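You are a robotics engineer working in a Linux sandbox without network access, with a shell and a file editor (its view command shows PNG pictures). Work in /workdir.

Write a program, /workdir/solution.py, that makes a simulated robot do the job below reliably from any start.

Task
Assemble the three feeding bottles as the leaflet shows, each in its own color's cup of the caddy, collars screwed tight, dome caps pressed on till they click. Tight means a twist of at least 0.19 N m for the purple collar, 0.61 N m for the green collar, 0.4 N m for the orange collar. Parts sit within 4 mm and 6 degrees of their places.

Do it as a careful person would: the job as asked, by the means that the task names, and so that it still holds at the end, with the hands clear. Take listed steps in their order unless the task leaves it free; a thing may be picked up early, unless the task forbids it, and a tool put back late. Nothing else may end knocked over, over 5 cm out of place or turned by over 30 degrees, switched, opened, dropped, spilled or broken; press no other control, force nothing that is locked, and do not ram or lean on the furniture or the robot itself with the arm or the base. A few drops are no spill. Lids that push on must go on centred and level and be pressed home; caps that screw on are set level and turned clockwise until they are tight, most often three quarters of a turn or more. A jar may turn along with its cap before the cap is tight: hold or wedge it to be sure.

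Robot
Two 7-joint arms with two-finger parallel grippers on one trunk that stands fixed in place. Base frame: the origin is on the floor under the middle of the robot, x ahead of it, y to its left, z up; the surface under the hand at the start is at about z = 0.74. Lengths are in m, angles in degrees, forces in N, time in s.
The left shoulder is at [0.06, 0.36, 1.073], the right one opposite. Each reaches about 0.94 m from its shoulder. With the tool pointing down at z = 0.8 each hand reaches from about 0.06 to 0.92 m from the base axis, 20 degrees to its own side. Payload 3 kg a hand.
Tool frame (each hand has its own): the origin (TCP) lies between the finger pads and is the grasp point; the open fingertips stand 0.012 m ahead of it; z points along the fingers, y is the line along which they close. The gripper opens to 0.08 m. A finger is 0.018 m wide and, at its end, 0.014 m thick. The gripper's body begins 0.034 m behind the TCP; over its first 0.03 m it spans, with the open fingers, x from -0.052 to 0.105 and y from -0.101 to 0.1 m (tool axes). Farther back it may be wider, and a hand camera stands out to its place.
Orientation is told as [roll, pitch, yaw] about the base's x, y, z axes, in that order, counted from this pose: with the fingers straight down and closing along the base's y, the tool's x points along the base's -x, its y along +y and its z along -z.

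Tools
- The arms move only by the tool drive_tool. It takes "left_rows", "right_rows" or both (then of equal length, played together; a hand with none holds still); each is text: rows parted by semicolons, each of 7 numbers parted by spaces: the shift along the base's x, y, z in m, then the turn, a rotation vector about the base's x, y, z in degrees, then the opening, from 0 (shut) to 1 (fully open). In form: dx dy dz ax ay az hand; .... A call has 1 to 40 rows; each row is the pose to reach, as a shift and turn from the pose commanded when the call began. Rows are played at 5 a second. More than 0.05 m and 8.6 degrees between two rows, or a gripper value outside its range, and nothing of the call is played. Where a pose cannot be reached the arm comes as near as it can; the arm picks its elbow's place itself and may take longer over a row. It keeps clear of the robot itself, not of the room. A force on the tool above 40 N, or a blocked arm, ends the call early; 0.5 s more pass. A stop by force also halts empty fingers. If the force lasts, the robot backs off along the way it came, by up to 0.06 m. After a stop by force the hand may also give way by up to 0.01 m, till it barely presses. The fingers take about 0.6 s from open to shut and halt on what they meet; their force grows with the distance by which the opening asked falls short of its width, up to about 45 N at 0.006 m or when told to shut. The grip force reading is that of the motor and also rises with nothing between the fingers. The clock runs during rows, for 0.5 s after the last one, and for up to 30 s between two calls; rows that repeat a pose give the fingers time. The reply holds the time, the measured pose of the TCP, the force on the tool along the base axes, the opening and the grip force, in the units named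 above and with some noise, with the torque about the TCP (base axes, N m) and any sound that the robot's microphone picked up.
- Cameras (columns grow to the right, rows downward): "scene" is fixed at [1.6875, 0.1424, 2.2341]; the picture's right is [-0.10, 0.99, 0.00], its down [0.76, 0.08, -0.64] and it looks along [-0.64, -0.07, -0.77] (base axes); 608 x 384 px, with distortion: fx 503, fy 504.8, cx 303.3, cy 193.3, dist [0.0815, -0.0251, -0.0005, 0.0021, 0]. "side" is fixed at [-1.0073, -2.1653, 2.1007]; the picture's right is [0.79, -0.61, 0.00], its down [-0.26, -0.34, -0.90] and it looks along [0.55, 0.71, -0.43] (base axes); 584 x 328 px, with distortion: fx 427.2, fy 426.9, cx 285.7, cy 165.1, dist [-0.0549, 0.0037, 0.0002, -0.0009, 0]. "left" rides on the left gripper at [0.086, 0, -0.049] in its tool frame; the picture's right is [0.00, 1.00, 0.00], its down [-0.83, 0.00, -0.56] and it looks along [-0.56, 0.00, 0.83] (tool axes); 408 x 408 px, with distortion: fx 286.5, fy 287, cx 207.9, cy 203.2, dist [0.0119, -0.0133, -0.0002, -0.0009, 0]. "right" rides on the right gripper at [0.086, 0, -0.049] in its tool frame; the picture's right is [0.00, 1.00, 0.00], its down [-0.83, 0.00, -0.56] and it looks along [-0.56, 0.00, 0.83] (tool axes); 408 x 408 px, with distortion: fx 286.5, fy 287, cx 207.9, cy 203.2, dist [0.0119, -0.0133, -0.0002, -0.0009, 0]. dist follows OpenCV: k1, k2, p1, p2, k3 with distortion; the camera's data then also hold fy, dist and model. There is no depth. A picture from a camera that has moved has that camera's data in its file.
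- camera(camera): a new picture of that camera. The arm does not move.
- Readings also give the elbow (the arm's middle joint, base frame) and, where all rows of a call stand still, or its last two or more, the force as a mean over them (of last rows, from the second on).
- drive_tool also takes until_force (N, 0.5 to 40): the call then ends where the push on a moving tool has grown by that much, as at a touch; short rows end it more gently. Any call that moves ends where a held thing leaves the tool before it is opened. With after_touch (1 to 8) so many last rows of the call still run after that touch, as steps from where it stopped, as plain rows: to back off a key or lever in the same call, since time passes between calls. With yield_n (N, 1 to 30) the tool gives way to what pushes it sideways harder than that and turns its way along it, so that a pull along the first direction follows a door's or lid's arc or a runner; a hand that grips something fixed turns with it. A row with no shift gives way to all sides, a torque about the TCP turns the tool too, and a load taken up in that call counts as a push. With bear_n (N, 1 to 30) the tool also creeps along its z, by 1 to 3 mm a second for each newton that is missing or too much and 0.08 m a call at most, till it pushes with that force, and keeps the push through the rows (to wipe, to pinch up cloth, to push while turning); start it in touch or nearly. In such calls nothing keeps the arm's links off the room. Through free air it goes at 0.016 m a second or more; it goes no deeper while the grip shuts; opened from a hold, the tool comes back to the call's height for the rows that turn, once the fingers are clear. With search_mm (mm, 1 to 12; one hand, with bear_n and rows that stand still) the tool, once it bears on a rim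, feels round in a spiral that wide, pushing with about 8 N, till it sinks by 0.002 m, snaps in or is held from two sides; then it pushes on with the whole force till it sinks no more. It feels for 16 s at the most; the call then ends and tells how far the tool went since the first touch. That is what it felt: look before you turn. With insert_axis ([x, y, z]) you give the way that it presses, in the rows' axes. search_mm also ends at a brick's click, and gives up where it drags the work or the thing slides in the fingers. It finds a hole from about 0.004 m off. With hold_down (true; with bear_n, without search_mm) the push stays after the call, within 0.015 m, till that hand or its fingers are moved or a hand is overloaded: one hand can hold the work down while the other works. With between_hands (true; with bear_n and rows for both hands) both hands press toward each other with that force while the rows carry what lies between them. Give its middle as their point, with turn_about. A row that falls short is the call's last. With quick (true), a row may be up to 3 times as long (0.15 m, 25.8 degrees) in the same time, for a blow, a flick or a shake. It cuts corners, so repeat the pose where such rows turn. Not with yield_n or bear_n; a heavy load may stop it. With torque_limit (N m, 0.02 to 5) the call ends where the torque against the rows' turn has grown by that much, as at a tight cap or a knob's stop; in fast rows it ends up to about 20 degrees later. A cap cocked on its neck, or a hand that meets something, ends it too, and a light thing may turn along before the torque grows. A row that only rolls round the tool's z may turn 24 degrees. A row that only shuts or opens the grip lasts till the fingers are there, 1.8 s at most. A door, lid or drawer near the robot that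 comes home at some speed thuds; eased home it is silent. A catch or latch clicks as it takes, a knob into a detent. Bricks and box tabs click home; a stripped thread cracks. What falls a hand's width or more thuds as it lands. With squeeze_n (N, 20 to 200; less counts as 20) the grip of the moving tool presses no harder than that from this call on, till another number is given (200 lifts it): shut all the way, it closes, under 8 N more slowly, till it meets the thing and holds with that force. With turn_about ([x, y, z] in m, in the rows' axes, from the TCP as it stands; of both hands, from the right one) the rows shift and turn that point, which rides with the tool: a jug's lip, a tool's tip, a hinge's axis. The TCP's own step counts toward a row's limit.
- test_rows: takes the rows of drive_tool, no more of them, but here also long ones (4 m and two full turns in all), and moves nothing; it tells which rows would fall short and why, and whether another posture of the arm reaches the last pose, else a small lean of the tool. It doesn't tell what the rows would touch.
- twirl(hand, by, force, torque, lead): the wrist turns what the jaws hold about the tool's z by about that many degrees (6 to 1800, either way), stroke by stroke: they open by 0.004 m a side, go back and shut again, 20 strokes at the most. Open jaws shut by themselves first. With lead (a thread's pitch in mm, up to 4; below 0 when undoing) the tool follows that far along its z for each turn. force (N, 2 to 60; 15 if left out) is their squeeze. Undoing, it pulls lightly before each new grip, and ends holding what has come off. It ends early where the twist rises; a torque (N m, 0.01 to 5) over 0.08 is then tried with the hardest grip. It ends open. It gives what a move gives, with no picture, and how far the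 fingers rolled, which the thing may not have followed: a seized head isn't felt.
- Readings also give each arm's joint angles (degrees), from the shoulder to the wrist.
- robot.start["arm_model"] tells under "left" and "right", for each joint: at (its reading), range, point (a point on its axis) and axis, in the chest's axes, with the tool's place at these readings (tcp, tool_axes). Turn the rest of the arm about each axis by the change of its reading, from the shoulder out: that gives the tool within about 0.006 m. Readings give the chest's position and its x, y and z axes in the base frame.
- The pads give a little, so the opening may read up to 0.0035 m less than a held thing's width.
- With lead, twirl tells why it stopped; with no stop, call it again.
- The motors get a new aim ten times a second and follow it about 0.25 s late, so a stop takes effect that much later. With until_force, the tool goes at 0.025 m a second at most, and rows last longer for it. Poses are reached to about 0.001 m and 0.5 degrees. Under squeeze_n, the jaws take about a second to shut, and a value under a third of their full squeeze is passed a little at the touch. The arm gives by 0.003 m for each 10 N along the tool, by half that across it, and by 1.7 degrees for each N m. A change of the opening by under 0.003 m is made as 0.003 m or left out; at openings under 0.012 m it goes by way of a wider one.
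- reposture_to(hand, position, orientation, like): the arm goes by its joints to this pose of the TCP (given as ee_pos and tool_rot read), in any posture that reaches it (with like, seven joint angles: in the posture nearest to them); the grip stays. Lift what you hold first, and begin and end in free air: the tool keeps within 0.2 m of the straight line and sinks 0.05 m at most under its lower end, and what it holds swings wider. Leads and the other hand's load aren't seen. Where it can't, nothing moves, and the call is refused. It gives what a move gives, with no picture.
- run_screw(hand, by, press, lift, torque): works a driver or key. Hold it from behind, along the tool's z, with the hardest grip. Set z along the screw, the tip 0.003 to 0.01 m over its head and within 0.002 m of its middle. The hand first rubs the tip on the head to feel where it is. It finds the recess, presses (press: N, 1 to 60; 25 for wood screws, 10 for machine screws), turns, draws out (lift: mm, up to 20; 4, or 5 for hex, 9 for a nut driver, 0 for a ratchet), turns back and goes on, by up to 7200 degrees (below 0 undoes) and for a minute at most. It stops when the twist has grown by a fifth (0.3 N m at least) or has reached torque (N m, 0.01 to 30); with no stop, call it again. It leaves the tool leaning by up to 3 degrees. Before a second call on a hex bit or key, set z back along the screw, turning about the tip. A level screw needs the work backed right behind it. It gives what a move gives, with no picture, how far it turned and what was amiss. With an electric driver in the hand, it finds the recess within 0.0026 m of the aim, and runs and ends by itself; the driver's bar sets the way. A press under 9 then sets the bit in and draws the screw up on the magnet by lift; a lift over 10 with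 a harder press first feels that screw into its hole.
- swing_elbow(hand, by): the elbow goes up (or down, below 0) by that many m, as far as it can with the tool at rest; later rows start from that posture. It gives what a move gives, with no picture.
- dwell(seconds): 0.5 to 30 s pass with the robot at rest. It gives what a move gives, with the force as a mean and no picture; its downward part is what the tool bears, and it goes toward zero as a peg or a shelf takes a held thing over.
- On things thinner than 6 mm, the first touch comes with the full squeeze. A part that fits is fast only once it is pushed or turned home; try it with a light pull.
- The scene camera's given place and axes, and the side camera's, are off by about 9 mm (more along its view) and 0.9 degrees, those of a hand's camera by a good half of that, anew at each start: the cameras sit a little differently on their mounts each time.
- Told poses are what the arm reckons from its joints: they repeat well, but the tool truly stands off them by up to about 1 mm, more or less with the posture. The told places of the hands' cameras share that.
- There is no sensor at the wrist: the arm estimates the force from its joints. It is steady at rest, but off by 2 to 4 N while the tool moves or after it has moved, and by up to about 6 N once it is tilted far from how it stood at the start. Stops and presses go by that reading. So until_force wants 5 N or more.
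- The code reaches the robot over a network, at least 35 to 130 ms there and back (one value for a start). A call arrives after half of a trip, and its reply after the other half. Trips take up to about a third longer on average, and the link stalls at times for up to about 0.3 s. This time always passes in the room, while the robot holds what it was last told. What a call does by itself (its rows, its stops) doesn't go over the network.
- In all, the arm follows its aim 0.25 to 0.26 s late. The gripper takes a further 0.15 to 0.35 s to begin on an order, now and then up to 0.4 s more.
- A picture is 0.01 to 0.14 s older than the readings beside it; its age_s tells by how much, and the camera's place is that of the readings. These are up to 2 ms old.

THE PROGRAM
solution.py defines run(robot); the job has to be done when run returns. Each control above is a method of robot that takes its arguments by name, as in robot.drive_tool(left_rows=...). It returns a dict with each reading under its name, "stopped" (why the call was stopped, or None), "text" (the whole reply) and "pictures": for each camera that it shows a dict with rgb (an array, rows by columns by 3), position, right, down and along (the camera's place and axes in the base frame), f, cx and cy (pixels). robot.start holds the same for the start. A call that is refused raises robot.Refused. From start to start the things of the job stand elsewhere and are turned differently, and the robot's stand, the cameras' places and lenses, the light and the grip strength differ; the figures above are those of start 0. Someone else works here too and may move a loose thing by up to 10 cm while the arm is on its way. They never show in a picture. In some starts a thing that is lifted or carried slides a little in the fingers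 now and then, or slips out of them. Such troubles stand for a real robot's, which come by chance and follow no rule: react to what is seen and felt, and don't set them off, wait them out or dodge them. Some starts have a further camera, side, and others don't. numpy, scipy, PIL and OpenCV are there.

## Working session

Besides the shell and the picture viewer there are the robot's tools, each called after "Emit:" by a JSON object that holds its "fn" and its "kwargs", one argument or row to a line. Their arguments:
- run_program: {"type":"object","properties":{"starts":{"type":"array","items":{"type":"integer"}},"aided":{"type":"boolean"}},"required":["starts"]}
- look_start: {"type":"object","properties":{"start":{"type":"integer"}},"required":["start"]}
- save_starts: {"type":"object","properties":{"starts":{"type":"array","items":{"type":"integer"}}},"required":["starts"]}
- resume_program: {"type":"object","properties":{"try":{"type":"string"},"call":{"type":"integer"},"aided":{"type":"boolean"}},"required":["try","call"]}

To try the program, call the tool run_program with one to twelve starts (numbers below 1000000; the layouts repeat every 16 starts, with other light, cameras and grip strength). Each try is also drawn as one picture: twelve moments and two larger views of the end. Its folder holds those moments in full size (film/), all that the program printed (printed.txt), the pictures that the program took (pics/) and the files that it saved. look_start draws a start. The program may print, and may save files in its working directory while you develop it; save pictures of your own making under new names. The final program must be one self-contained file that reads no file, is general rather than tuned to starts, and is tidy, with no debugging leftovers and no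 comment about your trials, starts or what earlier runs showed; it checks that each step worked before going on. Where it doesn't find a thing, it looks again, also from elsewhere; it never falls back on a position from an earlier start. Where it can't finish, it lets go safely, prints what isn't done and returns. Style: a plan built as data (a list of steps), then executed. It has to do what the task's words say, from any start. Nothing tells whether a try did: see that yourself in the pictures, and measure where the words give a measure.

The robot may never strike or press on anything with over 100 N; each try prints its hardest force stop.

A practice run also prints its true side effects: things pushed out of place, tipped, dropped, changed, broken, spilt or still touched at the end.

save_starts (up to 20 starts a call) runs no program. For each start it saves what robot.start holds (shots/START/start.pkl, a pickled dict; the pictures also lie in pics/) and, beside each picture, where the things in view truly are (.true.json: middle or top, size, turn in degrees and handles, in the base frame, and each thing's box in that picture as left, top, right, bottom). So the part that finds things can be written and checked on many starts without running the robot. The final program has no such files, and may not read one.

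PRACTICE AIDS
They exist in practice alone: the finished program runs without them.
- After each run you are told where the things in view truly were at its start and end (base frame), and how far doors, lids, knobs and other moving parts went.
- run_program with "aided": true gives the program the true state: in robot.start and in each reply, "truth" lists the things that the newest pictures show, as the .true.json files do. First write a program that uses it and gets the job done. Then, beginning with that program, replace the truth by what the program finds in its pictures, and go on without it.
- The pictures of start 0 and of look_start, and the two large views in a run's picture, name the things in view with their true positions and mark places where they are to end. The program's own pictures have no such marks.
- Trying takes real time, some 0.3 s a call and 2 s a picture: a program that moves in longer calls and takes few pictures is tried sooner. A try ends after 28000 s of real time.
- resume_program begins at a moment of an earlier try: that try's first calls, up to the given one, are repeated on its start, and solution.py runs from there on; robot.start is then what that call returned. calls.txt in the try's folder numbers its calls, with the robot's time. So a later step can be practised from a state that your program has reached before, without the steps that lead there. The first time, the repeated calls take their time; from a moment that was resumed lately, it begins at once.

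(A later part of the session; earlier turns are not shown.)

```bash
cd /workdir; ls runs | tail -5; cat runs/017_start1/log.txt | tail -60; wc -l dev/src/*.py dev/*.py
```

```text
016_start35
016_start52
016_start69
016_start86
017_start1
#19 pic 7 left
  -- sight True purple bottle [0.6011 0.2366 0.74  ] lean=0.0 s=0.83 err=[0.1 0.6 0. ] tilt=0
#20 [30] L 2r p=[0.6012, 0.2372, 0.8753] r=[-0.1, 0.1, -7.9] F=[1.3, 0.9, -2.4] Tz=0.0 w=0.063 q=[43, 21, -30, 126, 18, 37, -8] 
#21 [32] L 2r p=[0.6011, 0.236, 0.8761] r=[0.4, 0.0, -7.9] F=[1.4, 1.4, -0.3] Tz=-0.03 w=0.063 q=[44, 21, -30, 126, 17, 37, -7] 
#22 [32] L 2r p=[0.6011, 0.237, 0.8763] r=[-0.1, 0.1, -7.9] F=[1.4, 0.7, -0.2] Tz=0.0 w=0.063 q=[43, 21, -30, 126, 18, 37, -7] 
#23 [35] L 9r p=[0.6005, 0.2364, 0.842] r=[-0.2, -0.3, -7.9] F=[-0.2, 1.1, -0.6] Tz=0.0 w=0.063 q=[43, 26, -29, 126, 23, 33, -11] {'until_force': 6.0}
#24 [37] L 4r p=[0.6013, 0.2361, 0.8421] r=[-0.2, -0.3, -7.9] F=[0.1, -0.4, -1.1] Tz=0.0 w=0.043 q=[43, 26, -29, 126, 23, 33, -11] {'squeeze_n': 20}
== put_on left bottle purple
#25 [38] L 3r p=[0.6015, 0.2368, 0.9696] r=[-0.2, -0.3, -7.9] F=[0.2, 0.8, -1.7] Tz=-0.12 w=0.043 q=[48, 10, -36, 124, 8, 48, -1] 
#26 [40] L 6r p=[0.7296, 0.0866, 0.9703] r=[0.1, 0.1, -26.8] F=[-0.3, 0.6, -1.9] Tz=-0.02 w=0.043 q=[41, 40, -25, 79, 17, 65, -14] 
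#27 [41] L 3r p=[0.7302, 0.0884, 0.9084] r=[0.2, -0.2, -27.3] F=[1.1, 1.0, -0.9] Tz=-0.11 w=0.043 q=[40, 43, -23, 82, 18, 58, -15] 
#28 pic 8 left
  -- see_held purple bottle [0.7304 0.0898 0.8094] lean=0.8 s=0.60 err=[-0.3  0.8  3.3] tilt=0 in tool [ 0.8  1.  99.1] [ 0.5 -0.2]
  -- aim_point [0.7302 0.0887 0.749 ] purple cup [0.7302 0.0887 0.749 ] lean=0.0 s=0.90 err=[1.  0.3 0. ] tilt=0
#29 [42] L 2r p=[0.7311, 0.0871, 0.881] r=[0.2, 0.2, -26.8] F=[0.1, 1.6, -1.4] Tz=-0.2 w=0.043 q=[39, 46, -22, 82, 19, 56, -14] 
#30 [43] L 2r p=[0.7298, 0.0873, 0.8807] r=[-0.3, 0.1, -27.3] F=[-1.0, 2.0, -1.6] Tz=-0.25 w=0.043 q=[39, 46, -22, 82, 19, 56, -15] 
#31 [44] L 2r p=[0.7307, 0.0872, 0.8817] r=[0.3, -0.3, -26.8] F=[0.8, 0.9, -0.5] Tz=-0.22 w=0.043 q=[39, 46, -22, 82, 19, 55, -15] 
#32 [45] L 2r p=[0.731, 0.0879, 0.8808] r=[-0.3, 0.1, -27.3] F=[0.7, 1.5, -1.2] Tz=-0.21 w=0.043 q=[39, 46, -22, 82, 19, 56, -15] 
#33 [48] L 11r p=[0.731, 0.0875, 0.8518] r=[0.2, 0.2, -26.8] F=[0.8, 2.5, 0.6] Tz=-0.08 w=0.043 q=[40, 49, -23, 82, 21, 54, -16] {'until_force': 6.0}
    >> stopped in row 10 (left hand): touch
#34 [49] L 4r p=[0.7295, 0.0872, 0.9044] r=[-0.3, 0.0, -26.9] F=[1.0, 1.0, -1.1] Tz=-0.11 w=0.043 q=[40, 44, -23, 82, 19, 58, -15] 
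#35 pic 9 left
  -- see_held purple bottle [0.7287 0.0881 0.8055] lean=0.5 s=0.60 err=[-0.6  1.3  3.5] tilt=0 in tool [ 1.1  0.9 98.9] [ 0.5 -0.2]
  -- aim_point [0.73   0.0888 0.749 ] purple cup [0.73   0.0888 0.749 ] lean=0.0 s=0.89 err=[0.8 0.4 0. ] tilt=0
#36 [50] L 2r p=[0.7306, 0.0881, 0.8813] r=[0.3, -0.4, -27.3] F=[0.9, 1.1, -0.8] Tz=0.04 w=0.043 q=[40, 46, -23, 83, 19, 55, -15] 
#37 [51] L 2r p=[0.7304, 0.0868, 0.881] r=[0.2, 0.1, -26.8] F=[0.4, 0.2, -0.7] Tz=0.05 w=0.043 q=[40, 46, -23, 82, 19, 56, -15] 
#38 [52] L 2r p=[0.7306, 0.0879, 0.8809] r=[-0.3, 0.0, -27.3] F=[1.0, 0.9, -1.5] Tz=0.0 w=0.043 q=[39, 46, -22, 82, 20, 56, -16] 
#39 [53] L 2r p=[0.7304, 0.0872, 0.881] r=[0.2, 0.1, -26.9] F=[1.4, -0.9, -1.5] Tz=0.01 w=0.043 q=[40, 46, -23, 82, 19, 56, -15] 
#40 [56] L 11r p=[0.7303, 0.0873, 0.8518] r=[-0.3, 0.0, -26.8] F=[2.3, 0.7, 0.5] Tz=-0.03 w=0.043 q=[38, 48, -21, 82, 20, 53, -15] {'until_force': 6.0}
    >> stopped in row 10 (left hand): touch
#41 [57] L 4r p=[0.7311, 0.088, 0.9051] r=[0.2, 0.1, -27.3] F=[0.3, -0.3, -1.4] Tz=0.04 w=0.043 q=[39, 44, -22, 82, 18, 58, -14] 
#42 pic 10 left
  -- see_held purple bottle [0.7305 0.0897 0.8059] lean=0.5 s=0.61 err=[-0.9  1.5  2.9] tilt=1 in tool [ 1.2  0.9 99.2] [ 0.3 -0.2]
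  -- aim_point [0.7301 0.0888 0.749 ] purple cup [0.7301 0.0888 0.749 ] lean=0.0 s=0.90 err=[0.8 0.4 0. ] tilt=0
#43 [58] L 2r p=[0.7306, 0.0871, 0.8808] r=[-0.2, -0.3, -26.8] F=[2.6, 1.0, -1.2] Tz=-0.06 w=0.043 q=[38, 45, -22, 82, 19, 55, -15] 
#44 [59] L 2r p=[0.7309, 0.0874, 0.8813] r=[0.0, -0.1, -27.0] F=[1.5, 0.6, -0.2] Tz=-0.04 w=0.043 q=[38, 46, -22, 82, 18, 56, -15] 
#45 [62] L 11r p=[0.7305, 0.0872, 0.852] r=[0.2, 0.3, -27.4] F=[0.9, 0.4, -1.3] Tz=-0.05 w=0.043 q=[38, 48, -20, 82, 19, 54, -15] {'until_force': 6.0}
    >> stopped in row 10 (left hand): touch
#46 [63] L 4r p=[0.7301, 0.0877, 0.9051] r=[-0.1, 0.0, -27.0] F=[0.6, 0.8, -0.3] Tz=-0.27 w=0.043 q=[38, 43, -21, 82, 17, 58, -14] 
!! setback in put_on the purple bottle does not go into its place
Traceback (most recent call last):
  File "solution.py", line 1424, in run
    try: _run(rob)
         ~~~~^^^^^
  File "solution.py", line 1358, in run
    getattr(job, name)(*arguments)
    ~~~~~~~~~~~~~~~~~~^^^^^^^^^^^^
  File "solution.py", line 1407, in w
    try: r=fn(self,*a,**k)
           ~~^^^^^^^^^^^^^
  File "solution.py", line 1174, in seat
    self.put_on(arm, kind, colour)
    ~~~~~~~~~~~^^^^^^^^^^^^^^^^^^^
  File "solution.py", line 1407, in w
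    try: r=fn(self,*a,**k)
           ~~^^^^^^^^^^^^^
  File "solution.py", line 1153, in put_on
    raise Setback(f'the {held[0]} does not go into its place')
<run_path>.Setback: the purple bottle does not go into its place

   27 dev/src/00_head.py
  167 dev/src/10_motion.py
  143 dev/src/20_shapes.py
  198 dev/src/30_view.py
  149 dev/src/40_find.py
   75 dev/src/50_space.py
  582 dev/src/60_job.py
   19 dev/src/70_plan.py
   57 dev/base.py
   28 dev/col.py
   17 dev/e1.py
   19 dev/e2.py
   22 dev/e3.py
   22 dev/e4.py
   11 dev/e5.py
   18 dev/e6.py
   38 dev/e7.py
   23 dev/e8.py
   39 dev/hook.py
   30 dev/lay.py
   10 dev/mont.py
   67 dev/off.py
   27 dev/rec.py
    6 dev/sh.py
   46 dev/shape.py
   22 dev/t1.py
   15 dev/t2.py
   13 dev/tile.py
 1890 total
```

```bash
cd /workdir; cat dev/src/00_head.py dev/src/10_motion.py dev/src/20_shapes.py
```

```text
"""Assemble three feeding bottles in their caddy.

The hand cameras find the parts by fitting their outlines to the pictures. The plan then
puts on bottles, nipples, collars and dome caps in the order of the leaflet. A collar is
run down in the cup, and tightened in the air while the other hand holds the bottle.

Lengths are in m, angles in degrees. A pose is (x, y, z, yaw, pitch) in the base frame;
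at pitch 0 the fingers point down, and a negative pitch swings them toward the heading.
"""
import itertools
import math
from dataclasses import dataclass, field

import cv2
import numpy as np
from scipy.ndimage import map_coordinates
from scipy.optimize import least_squares, linear_sum_assignment
from scipy.spatial.transform import Rotation

TABLE = 0.74
UP = np.array([0.0, 0.0, 1.0])
COLOURS = ('purple', 'green', 'orange')


class Setback(Exception):
    """A step did not go as it should have."""


# ---------------------------------------------------------------------------- the arms

DOWN = np.diag([-1.0, 1.0, -1.0])
JAW_SPAN = 0.08
WRIST_BACK, WRIST_ASIDE, WRIST_REACH = 0.207, 0.088, 0.712
TWIST_RANGE = (-195.0, 105.0)


def tool_axes(yaw, pitch=0.0):
    return Rotation.from_euler('yz', [pitch, yaw], degrees=True).as_matrix() @ DOWN


def heading(angle):
    return np.array([math.cos(math.radians(angle)), math.sin(math.radians(angle)), 0.0])


def bearing(vector):
    return math.degrees(math.atan2(vector[1], vector[0]))


def nearest_turn(angle, to):
    return angle + 360.0 * round((to - angle) / 360.0)


def pose_at(xy, z, yaw, pitch=0.0):
    return np.array([xy[0], xy[1], z, yaw, pitch], float)


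def raised(pose, by):
    return pose + np.array([0.0, 0.0, by, 0.0, 0.0])


class Arm:
    """The readings of one arm, the pose it was last sent to, and what it can reach."""

    def __init__(self, side, start):
        self.side = side
        self.sign = 1 if side == 'left' else -1
        self.shoulder = np.add(start['chest position'], start['arm_model'][side]['point'][0])
        self.load = []
        self.mount = np.zeros(6)
        self.read(start, 0.0)
        self.read(start, self.azimuth(self.pos) + self.sign * self.joints[6])
        self.opening = min(1.0, self.width / JAW_SPAN)
        self.rebase()

    def read(self, reply, yaw_near):
        self.pos, angles, self.force, self.torque, self.joints = (
            np.array(reply[f'{self.side}_{key}'], float)
            for key in ('ee_pos', 'tool_rot', 'contact_force', 'ft_torque', 'joint angles'))
        self.width = float(reply[f'{self.side}_gripper_width'])
        self.axes = Rotation.from_euler('xyz', angles, degrees=True).as_matrix() @ DOWN
        yaw = nearest_turn(bearing(self.axes[:, 1]) - 90.0, yaw_near)
        pitch = math.degrees(math.atan2(-self.axes[:, 2] @ heading(yaw), -self.axes[2, 2]))
        self.pose = np.array([*self.pos, yaw, pitch])

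    def rebase(self):
        """Count the next rows from where the tool is; true while it presses on nothing."""
        self.aim, self.aim_axes = self.pose.copy(), self.axes

    def azimuth(self, point):
        return bearing(point[:2] - self.shoulder[:2])

    def yaws(self, point):
        """The least and the greatest yaw that the wrist allows over a point."""
        return sorted(self.azimuth(point) + self.sign * twist for twist in TWIST_RANGE)

    def wrist(self, pose):
        along = tool_axes(*pose[3:])[:, 2]
        flange = pose[:3] - WRIST_BACK * along
        aside = self.shoulder - flange
        aside -= (aside @ along) * along
        return flange + WRIST_ASIDE * aside / np.linalg.norm(aside)

    def slack(self, pose):
        """How much farther the arm could stretch."""
        return WRIST_REACH - np.linalg.norm(self.wrist(pose) - self.shoulder)

    def drawn_in(self, pose):
        """The pose, drawn level toward the shoulder as far as the arm's length demands."""
        pose = pose.copy()
        while self.slack(pose) < 0.0:
            pose[:3] -= 0.002 * heading(self.azimuth(pose))
        return pose

    def line(self, goal, step, turn):
        """Poses from the last aim to the goal, at most step and turn apart."""
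        way = goal - self.aim
        count = max(1, math.ceil(np.linalg.norm(way[:3]) / step),
                    math.ceil(np.linalg.norm(way[3:]) / turn))
        return [self.aim + way * (k + 1) / count for k in range(count)]

    def rows(self, poses):
        rows = []
        for pose in poses:
            turn = Rotation.from_matrix(tool_axes(*pose[3:]) @ self.aim_axes.T)
            numbers = (*(pose[:3] - self.aim[:3]), *turn.as_rotvec(degrees=True), self.opening)
            rows.append(' '.join(f'{number:.5f}' for number in numbers))
        return ';'.join(rows)


class Mover:
    """Turns poses into calls of drive_tool and keeps both arms' readings up to date."""

    def __init__(self, robot):
        self.robot = robot
        self.arms = [Arm(side, robot.start) for side in ('left', 'right')]
        self.heard = ''

    def other(self, arm):
        return self.arms[1 - self.arms.index(arm)]

    def play(self, paths, **options):
        """Play each arm's poses together. Tells why they ended early, or None."""
        length = max(len(path) for path in paths.values())
        paths = {arm: path + path[-1:] * (length - len(path)) for arm, path in paths.items()}
        self.heard, first = '', 0
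        while first < length:
            last = first + 1
            while last < min(length, first + 40) and all(
                    abs(path[last][3] - arm.aim[3]) < 170.0 for arm, path in paths.items()):
                last += 1
            rows = {f'{arm.side}_rows': arm.rows(path[first:last]) for arm, path in paths.items()}
            reply = self.robot.drive_tool(**rows, **options)
            self.heard += ' '.join(
                line for line in reply['text'].splitlines() if line.startswith('heard'))
            stop = reply['stopped'] or ('out of reach' if 'out of reach' in reply['text'] else None)
            for arm in self.arms:
                goal = paths[arm][last - 1] if arm in paths else arm.aim
                arm.read(reply, (arm.aim[3] + goal[3]) / 2)
                if arm in paths and stop:
                    arm.rebase()
                elif arm in paths:
                    arm.aim, arm.aim_axes = goal, tool_axes(*goal[3:])
            if stop:
                return stop
            first = last
        return None

    def push(self, arm, goal, step=0.004, turn=8.0, hold=0, **options):
        """Go on from the last aim, which lies beyond the tool while it presses."""
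        return self.play({arm: arm.line(goal, step, turn) + [goal] * hold}, **options)

    def move_all(self, goals, step=0.045, turn=8.0, hold=0):
        """Move through free air."""
        for arm in goals:
            arm.rebase()
        stop = self.play({arm: arm.line(goal, step, turn) + [goal] * hold
                          for arm, goal in goals.items()})
        if stop:
            raise Setback(stop)

    def move(self, arm, goal, **options):
        self.move_all({arm: goal}, **options)

    def settle(self, arm, goal):
        """Move through free air, and take out what error is left."""
        for _ in range(3):
            self.move(arm, goal, step=0.02, hold=1)
            if np.linalg.norm(arm.pos - goal[:3]) < 0.0004:
                break

    def jaws(self, arm, width, **options):
        arm.opening = min(1.0, width / JAW_SPAN)
        self.play({arm: [arm.aim] * 4}, **options)


# --------------------------------------------------------------------------- the parts

@dataclass(frozen=True)
class Kind:
    """A round part. Heights count from its base; the profile is (radius, height) pairs."""
    profile: tuple
    sleeve: tuple = None      # the heights between which a clear part is coloured
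    grip: float = 0.0         # where the fingers take it
    grip_width: float = 0.0
    seat: float = 0.0         # its base above the table, once assembled

    @property
    def height(self):
        return self.profile[-1][1]

    @property
    def radius(self):
        return max(radius for radius, _ in self.profile)

    @property
    def middle(self):
        """The height of the middle of what is coloured."""
        return sum(self.sleeve) / 2 if self.sleeve else self.height / 2


KINDS = {
    'cup': Kind(((0.035, 0.0), (0.035, 0.027)), grip=0.020, grip_width=0.069, seat=0.009),
    'bottle': Kind(((0.028, 0.0), (0.028, 0.079), (0.0215, 0.090), (0.0215, 0.106)),
                   sleeve=(0.0125, 0.0675), grip=0.102, grip_width=0.043, seat=0.009),
    'nipple': Kind(((0.0170, 0.0), (0.0170, 0.0062), (0.0215, 0.0063), (0.0215, 0.0088),
                    (0.0153, 0.0089), (0.0155, 0.018), (0.0128, 0.025), (0.0054, 0.033),
                    (0.0058, 0.042), (0.0025, 0.0453)),
                   grip=0.0225, grip_width=0.026, seat=0.109),
    'collar': Kind(((0.0265, 0.0), (0.027, 0.0167), (0.0215, 0.0168), (0.0215, 0.024)),
                   grip=0.020, grip_width=0.053, seat=0.1037),
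    'dome': Kind(((0.025, 0.0), (0.025, 0.0263), (0.021, 0.036), (0.018, 0.0395), (0.012, 0.041)),
                 grip=0.025, grip_width=0.047, seat=0.1207),
}
CUP_PITCH = 0.085
PARTS = ('bottle', 'nipple', 'collar', 'dome')


@dataclass(eq=False)
class Thing:
    kind: str
    colour: str
    base: np.ndarray
    axis: np.ndarray = field(default_factory=lambda: UP)
    score: float = 0.0        # how well its outline last fitted, from 0 to 1

    def __str__(self):
        return 'nipple' if self.kind == 'nipple' else f'{self.colour} {self.kind}'

    @property
    def shape(self):
        return KINDS[self.kind]

    @property
    def middle(self):
        return self.at(self.shape.middle)

    @property
    def lean(self):
        return math.degrees(math.acos(np.clip(self.axis[2], -1.0, 1.0)))

    def at(self, height):
        return self.base + height * self.axis

    def copy(self):
        return Thing(self.kind, self.colour, self.base, self.axis, self.score)

    def take_place_of(self, other):
        self.base, self.axis, self.score = other.base, other.axis, other.score

    def split(self, points):
        """Each point's distance from the axis, and its height along it."""
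        height = (points - self.base) @ self.axis
        return np.linalg.norm(points - self.base - height[..., None] * self.axis, axis=-1), height

    def contains(self, points, margin=0.0):
        out, height = self.split(points)
        radii, heights = np.array(self.shape.profile).T
        return ((out < np.interp(height, heights, radii) + margin)
                & (height > -margin) & (height < heights[-1] + margin))

    def distance(self, points):
        """How far each point is from the thing, taken as a pile of discs."""
        out, height = (value[..., None] for value in self.split(points))
        radii, heights = np.array(self.shape.profile).T
        beside = out - np.maximum(radii[:-1], radii[1:])
        beyond = np.maximum(heights[:-1] - height, height - heights[1:])
        outside = np.hypot(np.maximum(beside, 0.0), np.maximum(beyond, 0.0))
        return np.min(outside + np.minimum(np.maximum(beside, beyond), 0.0), axis=-1)

    def outline(self, eye):
        """Points where the colour ends as seen from eye, with tangents and outward ways."""
        shape, axis = self.shape, self.axis
        profile = np.array([(shape.radius, z) for z in shape.sleeve] if shape.sleeve
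                           else shape.profile)
        out, height = self.split(eye)
        near = eye - self.at(height) + 1e-9 * np.cross(axis, [0.3, 0.5, 0.8])
        near /= np.linalg.norm(near)
        across = np.cross(axis, near)
        runs = np.diff(profile, axis=0)
        lengths = np.linalg.norm(runs, axis=1)
        faces = np.vstack([[0, -1], runs[:, ::-1] * [1, -1] / lengths[:, None], [0, 1]])
        angles = np.linspace(-np.pi, np.pi, 72, endpoint=False)
        ring = np.outer(np.cos(angles), near) + np.outer(np.sin(angles), across)
        found = []
        for k, (r, z) in enumerate(profile):
            below, above = (face[0] * (out * np.cos(angles) - r) + face[1] * (height - z) > 0
                            for face in faces[k:k + 2])
            keep, way = below != above, faces[k] + faces[k + 1]
            if shape.sleeve:
                keep, way = (below, (0, 1)) if k else (above, (0, -1))
            spokes = ring[keep][::max(1, round(0.02 / r))]
            found.append((self.at(z) + r * spokes, np.cross(axis, spokes),
                          way[0] * spokes + way[1] * axis))
        for (r, z), run, length, face in zip(profile, runs, lengths, faces[1:]):
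            lift = r * face[0] - face[1] * (height - z)
            if abs(lift) >= abs(out * face[0]):
                continue
            cos, count = lift / (out * face[0]), max(1, round(length / 0.0025))
            for sin in math.sqrt(1 - cos * cos) * np.array([1, -1]):
                spoke = cos * near + sin * across
                way = run[0] * spoke + run[1] * axis
                found.append((self.at(z) + r * spoke + np.outer(np.arange(0.5, count) / count, way),
                              np.tile(way / length, (count, 1)),
                              np.tile(face[0] * spoke + face[1] * axis, (count, 1))))
        points, tangents, ways = (np.vstack(column) for column in zip(*found))
        if not shape.sleeve:
            rays = unit(points - eye)
            beside = points + 0.0015 * unit(ways - np.sum(ways * rays, 1)[:, None] * rays)
            along = beside[:, None] + np.linspace(-0.04, 0.04, 41)[:, None] * rays[:, None]
            keep = ~self.contains(along).any(axis=1)
            points, tangents, ways = points[keep], tangents[keep], ways[keep]
        return points, tangents, ways


def unit(vectors):
    return vectors / np.maximum(np.linalg.norm(vectors, axis=-1, keepdims=True), 1e-12)
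```

```bash
cd /workdir; cat dev/src/30_view.py dev/src/40_find.py dev/src/50_space.py
```

```text
# ------------------------------------------------------------------------ the pictures

HUES = {'purple': (272.0, 42.0), 'green': (132.0, 52.0), 'orange': (30.0, 38.0)}
TABLE_HUE, TABLE_RGB = (213.0, 16.0), np.array([0.30, 0.42, 0.57], np.float32)


def ramp(values, low, high):
    return np.clip((values - low) / (high - low), 0.0, 1.0)


def hue_match(hsv, hue, spread):
    return ramp(np.abs((hsv[..., 0] - hue + 180.0) % 360.0 - 180.0), spread + 6.0, spread - 6.0)


def sample(image, pixels):
    return map_coordinates(image, [pixels[..., 1], pixels[..., 0]], order=1, mode='nearest')


class View:
    """A picture of a hand camera, with maps of how much each pixel has of each colour."""

    def __init__(self, picture, arm):
        self.arm, self.tool = arm, (arm.pos, arm.axes, arm.width)
        self.told_eye = np.array(picture['position'], float)
        self.told_axes = np.array([picture[key] for key in ('right', 'down', 'along')], float)
        self.focal = np.array([picture['f'], picture.get('fy', picture['f'])], float)
        self.centre = np.array([picture['cx'], picture['cy']], float)
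        self.lens = np.array(picture.get('dist', np.zeros(5)), float)
        rgb = cv2.GaussianBlur(np.asarray(picture['rgb'], np.float32) / 255, (0, 0), 0.7)
        self.size = np.array(rgb.shape[1::-1])
        hsv = cv2.cvtColor(rgb, cv2.COLOR_RGB2HSV)
        blue = (hue_match(hsv, *TABLE_HUE) > 0.5) & (hsv[..., 1] > 0.25) & (hsv[..., 2] > 0.15)
        if blue.mean() > 0.1:
            gains = TABLE_RGB / np.median(rgb[blue], axis=0)
            rgb = rgb * np.sqrt(gains / gains.mean())
            hsv = cv2.cvtColor(rgb, cv2.COLOR_RGB2HSV)
        self.rgb, self.saturation = rgb, hsv[..., 1]
        vivid = ramp(hsv[..., 1], 0.10, 0.32) * ramp(hsv[..., 1] * hsv[..., 2], 0.015, 0.05)
        self.tint = {colour: vivid * hue_match(hsv, *HUES[colour]) for colour in COLOURS}
        self.tint['orange'] *= ramp(hsv[..., 1], 0.10, 0.45)
        self.table = vivid * hue_match(hsv, *TABLE_HUE)
        self.remount()

    def remount(self):
        """Apply what is known of how the camera really sits on its hand."""
        self.eye, self.axes = self.mounted(self.arm.mount)
        self.fingers = self.finger_mask()

    def mounted(self, mount):
        return (self.told_eye + mount[:3] @ self.told_axes,
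                Rotation.from_rotvec(mount[3:]).as_matrix() @ self.told_axes)

    def finger_mask(self):
        pos, axes, width = self.tool
        mask = np.zeros(self.size[::-1], np.uint8)
        for side in (-1, 1):
            corners = [(x, side * (width / 2 + y), z) for x in (-0.011, 0.011)
                       for y, z in ((-0.001, 0.013), (0.016, 0.013), (-0.001, -0.007),
                                    (0.010, -0.034), (0.032, -0.034))]
            pixels = self.project(pos + np.array(corners) @ axes.T)
            cv2.fillConvexPoly(mask, cv2.convexHull(pixels.astype(np.int32)), 1)
        return mask

    def project(self, points):
        local = (points - self.eye) @ self.axes.T
        flat = np.clip(local[..., :2] / np.maximum(local[..., 2:], 1e-4), -1.2, 1.2)
        x, y = flat[..., 0], flat[..., 1]
        k1, k2, p1, p2, k3 = self.lens
        r2 = x * x + y * y
        scale = 1 + r2 * (k1 + r2 * (k2 + r2 * k3))
        bent = np.stack([x * scale + 2 * p1 * x * y + p2 * (r2 + 2 * x * x),
                         y * scale + 2 * p2 * x * y + p1 * (r2 + 2 * y * y)], axis=-1)
        return bent * self.focal + self.centre

    def on_level(self, pixel, z):
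        """The point at height z that a pixel shows."""
        flat = cv2.undistortPoints(((pixel - self.centre) / self.focal).reshape(1, 1, 2),
                                   np.eye(3), self.lens)
        ray = np.append(flat.ravel(), 1.0) @ self.axes
        return self.eye + ray * (z - self.eye[2]) / min(ray[2], -0.05)

    def shows(self, pixels, border=4):
        inside = np.all((pixels >= border) & (pixels < self.size - border), axis=-1)
        return inside & (sample(self.fingers, pixels) == 0)

    def edges(self, thing, others=()):
        """The open part of a thing's outline: points, their pixels, outward pixel normals."""
        points, tangents, ways = thing.outline(self.eye)
        pixels = self.project(points)
        keep = self.shows(pixels)
        reach = np.linalg.norm(points - self.eye, axis=1)[:, None]
        rays = (points - self.eye) / reach
        for other in others:
            way = other.at(other.shape.height / 2) - self.eye
            if other is not thing and np.linalg.norm(np.cross(way, unit(thing.middle - self.eye))) < 0.13:
                depths = (rays @ way)[:, None] + np.linspace(-0.06, 0.06, 31)
                hits = other.contains(self.eye + depths[..., None] * rays[:, None], 0.001)
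                if other.colour != thing.colour or other.shape.sleeve:
                    hits &= depths < reach - 0.003
                keep &= ~hits.any(axis=1)
        points, tangents, ways, pixels = points[keep], tangents[keep], ways[keep], pixels[keep]
        normals = unit(self.project(points + 1e-4 * tangents) - pixels)[:, ::-1] * [1, -1]
        outward = np.sum((self.project(points + 1e-4 * ways) - pixels) * normals, axis=1)
        return points, pixels, normals * np.where(outward < 0, -1.0, 1.0)[:, None]

    def step(self, colour, pixels, normals):
        """How much more of the colour lies just inside the pixels than just outside."""
        tint = self.tint[colour]
        return sample(tint, pixels - 2.2 * normals) - sample(tint, pixels + 2.2 * normals)

    def offsets(self, colour, pixels, normals):
        """How far out along each normal the sharpest change lies, and how much that counts."""
        places = np.arange(-4.0, 4.01, 0.5)
        line = pixels[:, None] + places[:, None] * normals[:, None]
        shades = np.sqrt(np.stack([sample(self.rgb[..., k], line) for k in range(3)], axis=-1))
        change = shades[:, 2:] - shades[:, :-2]
        change = np.linalg.norm(change - 0.7 * change.mean(axis=-1, keepdims=True), axis=-1)
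        peak, rows = change[:, 1:-1].argmax(axis=1) + 1, np.arange(len(pixels))
        before, top, after = (change[rows, peak + k] for k in (-1, 0, 1))
        shift = np.clip((before - after) / np.minimum(2 * (before - 2 * top + after), -1e-9), -1, 1)
        offsets = places[peak + 1] + 0.5 * shift
        steps = self.step(colour, pixels + offsets[:, None] * normals, normals)
        return offsets, ramp(steps, 0.1, 0.5) * (top >= np.maximum(before, after))


@dataclass
class Freedom:
    """A way in which a fit may move a thing: along a direction, or round it at a pivot."""
    direction: np.ndarray
    span: float
    pivot: np.ndarray = None

    def speed(self, points):
        if self.pivot is None:
            return np.broadcast_to(self.direction, points.shape)
        return np.cross(self.direction, points - self.pivot) * math.radians(1.0)

    def apply(self, thing, amount):
        if self.pivot is None:
            thing.base = thing.base + amount * self.direction
        else:
            turn = Rotation.from_rotvec(amount * self.direction, degrees=True).as_matrix()
            thing.base, thing.axis = self.pivot + turn @ (thing.base - self.pivot), turn @ thing.axis


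def sliding(span):
    return [Freedom(direction, span) for direction in np.eye(3)[:2]]


def fit(things, views, freedoms, others=(), rounds=3, riders=()):
    """Move things as one body till their outlines match the views. Returns the match."""
    def traces():
        found = []
        for thing, view in itertools.product(things, views):
            points, pixels, normals = view.edges(thing, others)
            if len(points) >= 8:
                speeds = np.stack([view.project(points + 1e-3 * way.span * way.speed(points))
                                   for way in freedoms], axis=-1)
                found.append((thing.colour, view, pixels, normals,
                              1e3 * (speeds - pixels[..., None])))
        return found

    def shift(shares):
        for thing, (way, share) in itertools.product({*things, *riders}, zip(freedoms, shares)):
            way.apply(thing, share * way.span)

    found = traces()
    if found:
        reach = np.max([np.linalg.norm(speeds, axis=1).mean(axis=0) for *_, speeds in found], 0)
        most = int(6000 ** (1 / len(freedoms)) // 2)
        counts = np.minimum(np.ceil(reach / 2.0), most).astype(int)
        grid = np.stack(np.meshgrid(*(np.arange(-n, n + 1) / max(n, 1) for n in counts)), -1)
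        grid = grid.reshape(-1, len(freedoms))
        match = sum(view.step(colour, pixels[::2] + np.einsum('nik,gk->gni', speeds[::2], grid),
                              normals[::2]).sum(axis=1)
                    for colour, view, pixels, normals, speeds in found)
        shift(grid[np.argmax(match * (1 - 0.03 * np.sum(grid ** 2, axis=1)))])
        found = traces()
    for _ in range(rounds):
        if not found:
            break
        slopes = np.vstack([np.einsum('ni,nik->nk', normals, speeds)
                            for *_, normals, speeds in found])
        offsets, trust = np.hstack([view.offsets(colour, pixels, normals)
                                    for colour, view, pixels, normals, _ in found])
        shares = np.zeros(len(freedoms))
        for _ in range(4):
            weighted = slopes.T * trust / (1 + (offsets - slopes @ shares) ** 2)
            shares = np.linalg.solve(weighted @ slopes + 4 * np.eye(len(shares)), weighted @ offsets)
        shift(shares)
        found = traces()
    steps = [view.step(colour, pixels, normals) for colour, view, pixels, normals, _ in found]
    score = float(np.sum(np.hstack(steps + [[]]))) / max(sum(map(len, steps)), 25)
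    for thing in things:
        thing.score = score
    return score


# ------------------------------------------------------------------ finding the things

AREA = np.array([[0.20, -0.80], [1.12, 0.80]])
GOOD_FIT = 0.45
PALE_BELOW = {'purple': 0.46, 'green': 0.46, 'orange': 0.65}


def spots(view, colour):
    """The middles of the patches of a colour that are about the size of a part."""
    mask = (view.tint[colour] > 0.5).astype(np.uint8)
    mask = cv2.morphologyEx(mask, cv2.MORPH_OPEN, np.ones((2, 2), np.uint8))
    _, _, stats, middles = cv2.connectedComponentsWithStats(mask)
    for area, pixel in zip(stats[1:, cv2.CC_STAT_AREA], middles[1:]):
        point = view.on_level(pixel, TABLE + 0.02)
        size = math.sqrt(area) * ((point - view.eye) @ view.axes[2]) / view.focal[0]
        if 0.018 < size < 0.10 and np.all((point[:2] > AREA[0]) & (point[:2] < AREA[1])):
            yield pixel


def on_table(view, thing):
    """The share of a thing's outline that has the table beside it."""
    _, pixels, normals = view.edges(thing)
    return float(np.mean(sample(view.table, pixels + 4.0 * normals))) if len(pixels) else 0.0


def right_shade(view, thing):
    """Near 1 if a collar looks deep in colour, or a dome or nipple pale; else less."""
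    _, pixels, _ = view.edges(thing)
    inner = (pixels + view.project(thing.middle)) / 2
    inner = inner[sample(view.tint[thing.colour], inner) > 0.4]
    if thing.kind in ('cup', 'bottle') or len(inner) == 0:
        return 1.0
    excess = np.median(sample(view.saturation, inner)) - PALE_BELOW[thing.colour]
    return float(1.0 - 0.4 * ramp(-excess if thing.kind == 'collar' else excess, -0.02, 0.06))


def standing_guess(view, pixel, kind, colour):
    shape = KINDS[kind]
    floor = TABLE + (shape.seat if kind == 'cup' else 0.0)
    middle = view.on_level(pixel, floor + shape.middle)
    if shape.sleeve:
        middle += 0.02 * heading(bearing(middle - view.eye))
    return Thing(kind, colour, middle - shape.middle * UP)


def sightings(thing, views, span, others=()):
    """The thing as each view that shows enough of it places it, with that view."""
    found = []
    for view in views:
        if len(view.edges(thing, others)[0]) >= 0.5 * max(len(thing.outline(view.eye)[0]), 50):
            seen = thing.copy()
            fit([seen], [view], sliding(span), others, rounds=2)
            seen.score *= right_shade(view, seen)
            found.append((seen, view))
    return found


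def apart(one, other):
    return np.linalg.norm((one.middle - other.middle)[:2])


def candidates(views, wanted):
    """Standing things of the wanted (kind, colour) pairs, the best supported first."""
    guesses = []
    for view, colour in itertools.product(views, COLOURS):
        kinds = [kind for kind in KINDS if (kind, colour) in wanted]
        for pixel, kind in itertools.product(spots(view, colour) if kinds else (), kinds):
            guess = standing_guess(view, pixel, kind, colour)
            fit([guess], [view], sliding(0.014), rounds=1)
            guess.score *= right_shade(view, guess)
            if guess.score > GOOD_FIT and (kind == 'cup' or on_table(view, guess) > 0.2):
                guesses.append(guess)
    found = []
    for guess in sorted(guesses, key=lambda thing: -thing.score):
        if any(str(thing) == str(guess) and apart(thing, guess) < 0.02 for thing in found):
            continue
        seen = [thing for thing, _ in sightings(guess, views, 0.02)]
        if seen:
            weights = np.array([max(thing.score, 0.01) ** 4 for thing in seen])
            guess.base = np.average([thing.base for thing in seen], axis=0, weights=weights)
            scores = sorted((thing.score for thing in seen), reverse=True)
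            scores = scores[:max(2, math.ceil(0.7 * len(scores)))]
            guess.score = (sum(scores) + 0.15) / (len(scores) + 0.5)
            found.append(guess)
    return sorted(found, key=lambda thing: -thing.score)


def pick_cups(found):
    """The three cups in a row that the candidates support best, or None."""
    cups = [[thing for thing in found if (thing.kind, thing.colour) == ('cup', colour)]
            for colour in COLOURS]
    rows = [row for row in itertools.product(*cups)
            if abs(apart(row[0], row[2]) - 2 * CUP_PITCH) < 0.02
            and np.linalg.norm(row[0].base + row[2].base - 2 * row[1].base) < 0.03]
    return list(max(rows, key=lambda row: sum(cup.score for cup in row))) if rows else None


def line_up(cups):
    """Put the cups exactly in a row, at their true distance."""
    middle = np.mean([cup.base for cup in cups], axis=0)
    along = unit(cups[2].base - cups[0].base)
    for k, cup in enumerate(cups):
        cup.base = middle + (k - 1) * CUP_PITCH * along


def pick_parts(found, wanted, taken):
    """The best candidates for the wanted (kind, colour) pairs, one to a place."""
    wanted, picked = list(wanted), []
    for thing in found:
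        if ((thing.kind, thing.colour) in wanted and thing.score > GOOD_FIT
                and all(apart(thing, other) > 0.04 for other in [*picked, *taken])):
            wanted.remove((thing.kind, thing.colour))
            picked.append(thing)
    return picked


def calibrate(arms, views, things):
    """Find how each camera sits on its hand, so that all views agree on the things' places."""
    for span in (0.018, 0.005):
        rays = [(k, view, unit(view.axes @ (seen.middle - view.eye)))
                for k, thing in enumerate(things)
                for seen, view in sightings(thing, views, span, things[:k] + things[k + 1:])
                if seen.score > 0.55]
        middles = np.array([thing.middle for thing in things])

        def unpack(values):
            shifts = np.pad(values[6 * len(arms):].reshape(-1, 2), ((0, 0), (0, 1)))
            return dict(zip(arms, values[:6 * len(arms)].reshape(-1, 6))), shifts

        def misses(values):
            mounts, shifts = unpack(values)
            frames = {view: view.mounted(mounts[view.arm]) for view in views}
            errors = [values[:6 * len(arms)] / 0.012, shifts.ravel() / 0.05]
            for k, view, ray in rays:
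                local = frames[view][1] @ (middles[k] + shifts[k] - frames[view][0])
                errors.append((local - ray * (local @ ray))[:2] / (0.0003 + 0.001 * local[2]))
            return np.hstack(errors)

        first = np.hstack([arm.mount for arm in arms] + [np.zeros(2 * len(things))])
        mounts, shifts = unpack(least_squares(misses, first, loss='soft_l1', x_scale=0.01,
                                              max_nfev=25).x)
        for arm in arms:
            arm.mount = mounts[arm]
        for thing, shift in zip(things, shifts):
            thing.base = thing.base + shift
        for view in views:
            view.remount()


# --------------------------------------------------------------------- room to move in

CAMERA = np.array([0.086, 0.0, -0.049])
CELL = 0.01
PLATE = np.array([0.13, 0.043])
LEAFLET_SLOPE, LEAFLET_HEIGHT = 2.0, 0.28


def slab(xs, ys, zs):
    """Points all over a level rectangle at the first z, and round its edge at the others."""
    x, y = np.meshgrid(*(np.linspace(*ends, math.ceil(np.ptp(ends) / 0.012) + 1)
                         for ends in (xs, ys)))
    edge = np.isin(x, xs) | np.isin(y, ys)
    return np.vstack([np.stack([x, y, np.full_like(x, z)], axis=-1)[edge | (z == zs[0])]
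                      for z in zs])


PALM = np.vstack([slab((-0.032, 0.032), (-0.102, 0.102), (-0.034, -0.06, -0.09)),
                  slab((-0.053, -0.032), (-0.022, 0.022), (-0.034, -0.06, -0.09)),
                  slab((0.032, 0.106), (-0.024, 0.024), (-0.034, -0.055, -0.08))])
FINGER = np.array([(x, y, z) for x in (-0.01, 0.0, 0.01)
                   for z, inner, outer in ((0.012, 0.0, 0.015), (0.003, 0.0, 0.015),
                                           (-0.006, 0.0, 0.016), (-0.02, 0.008, 0.024),
                                           (-0.034, 0.012, 0.029))
                   for y in (inner, (inner + outer) / 2, outer)])


def arm_balls(arm, pose, width):
    """Middles and radii of balls that cover the hand, the wrist and the forearm."""
    finger = FINGER + [0.0, width / 2, 0.0]
    hand = np.vstack([finger, finger * [1, -1, 1], PALM])
    column = np.outer([0.13, 0.17, WRIST_BACK], [0.0, 0.0, -1.0])
    wrist = arm.wrist(pose)
    forearm = wrist + np.outer(np.arange(0.0, 0.3, 0.04), unit(arm.shoulder - wrist))
    middles = np.vstack([pose[:3] + np.vstack([hand, column]) @ tool_axes(*pose[3:]).T, forearm])
    return middles, np.where(np.arange(len(middles)) < len(hand), 0.0, 0.056)


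def plate_distance(cups, points):
    along = unit(cups[2].base - cups[0].base)
    local = np.abs((points - cups[1].base) @ np.array([along, np.cross(UP, along)]).T) - PLATE
    gaps = np.concatenate([local, points[..., 2:] - cups[1].base[2]], axis=-1)
    return np.linalg.norm(np.maximum(gaps, 0.0), axis=-1) + np.minimum(gaps.max(axis=-1), 0.0)


class Ground:
    """Where the table is, and where the leaflet's stand begins, as the views show it."""

    def __init__(self, views, cups, things):
        self.xs, self.ys = (np.arange(low, high, CELL) for low, high in AREA.T)
        self.cells = np.stack(np.meshgrid(self.xs, self.ys, [TABLE], indexing='ij'), -1)[:, :, 0]
        self.top = plate_distance(cups, self.cells) < 0.012
        for view in views:
            pixels = view.project(self.cells)
            self.top |= view.shows(pixels) & (sample(view.table, pixels) > 0.5)
        for thing in things:
            self.top |= thing.distance(self.cells) < 0.012
        covered = sum(np.pad(self.top, ((0, 14), (0, 0)))[k:k + len(self.xs)] for k in range(14)) == 0
        covered[self.xs < 0.6], covered[-1] = False, True
        foot = self.xs[covered.argmax(axis=0)] - CELL / 2
        self.foot = np.min([np.roll(foot, k) for k in (-1, 0, 1)], axis=0)

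    def distance(self, points):
        """How far each point is from the table and the leaflet."""
        height = points[..., 2] - TABLE
        ahead = np.interp(points[..., 1], self.ys, self.foot) - points[..., 0]
        leaflet = np.maximum(0.9 * (ahead + height / LEAFLET_SLOPE), height - LEAFLET_HEIGHT)
        return np.minimum(leaflet, height + 0.008)

    def inland(self):
        """Points of the table that lie well away from its edges and from the leaflet."""
        inside = cv2.erode(self.top.astype(np.uint8), np.ones((13, 13), np.uint8), borderValue=0)
        return self.cells[::2, ::2][inside[::2, ::2] > 0]
```

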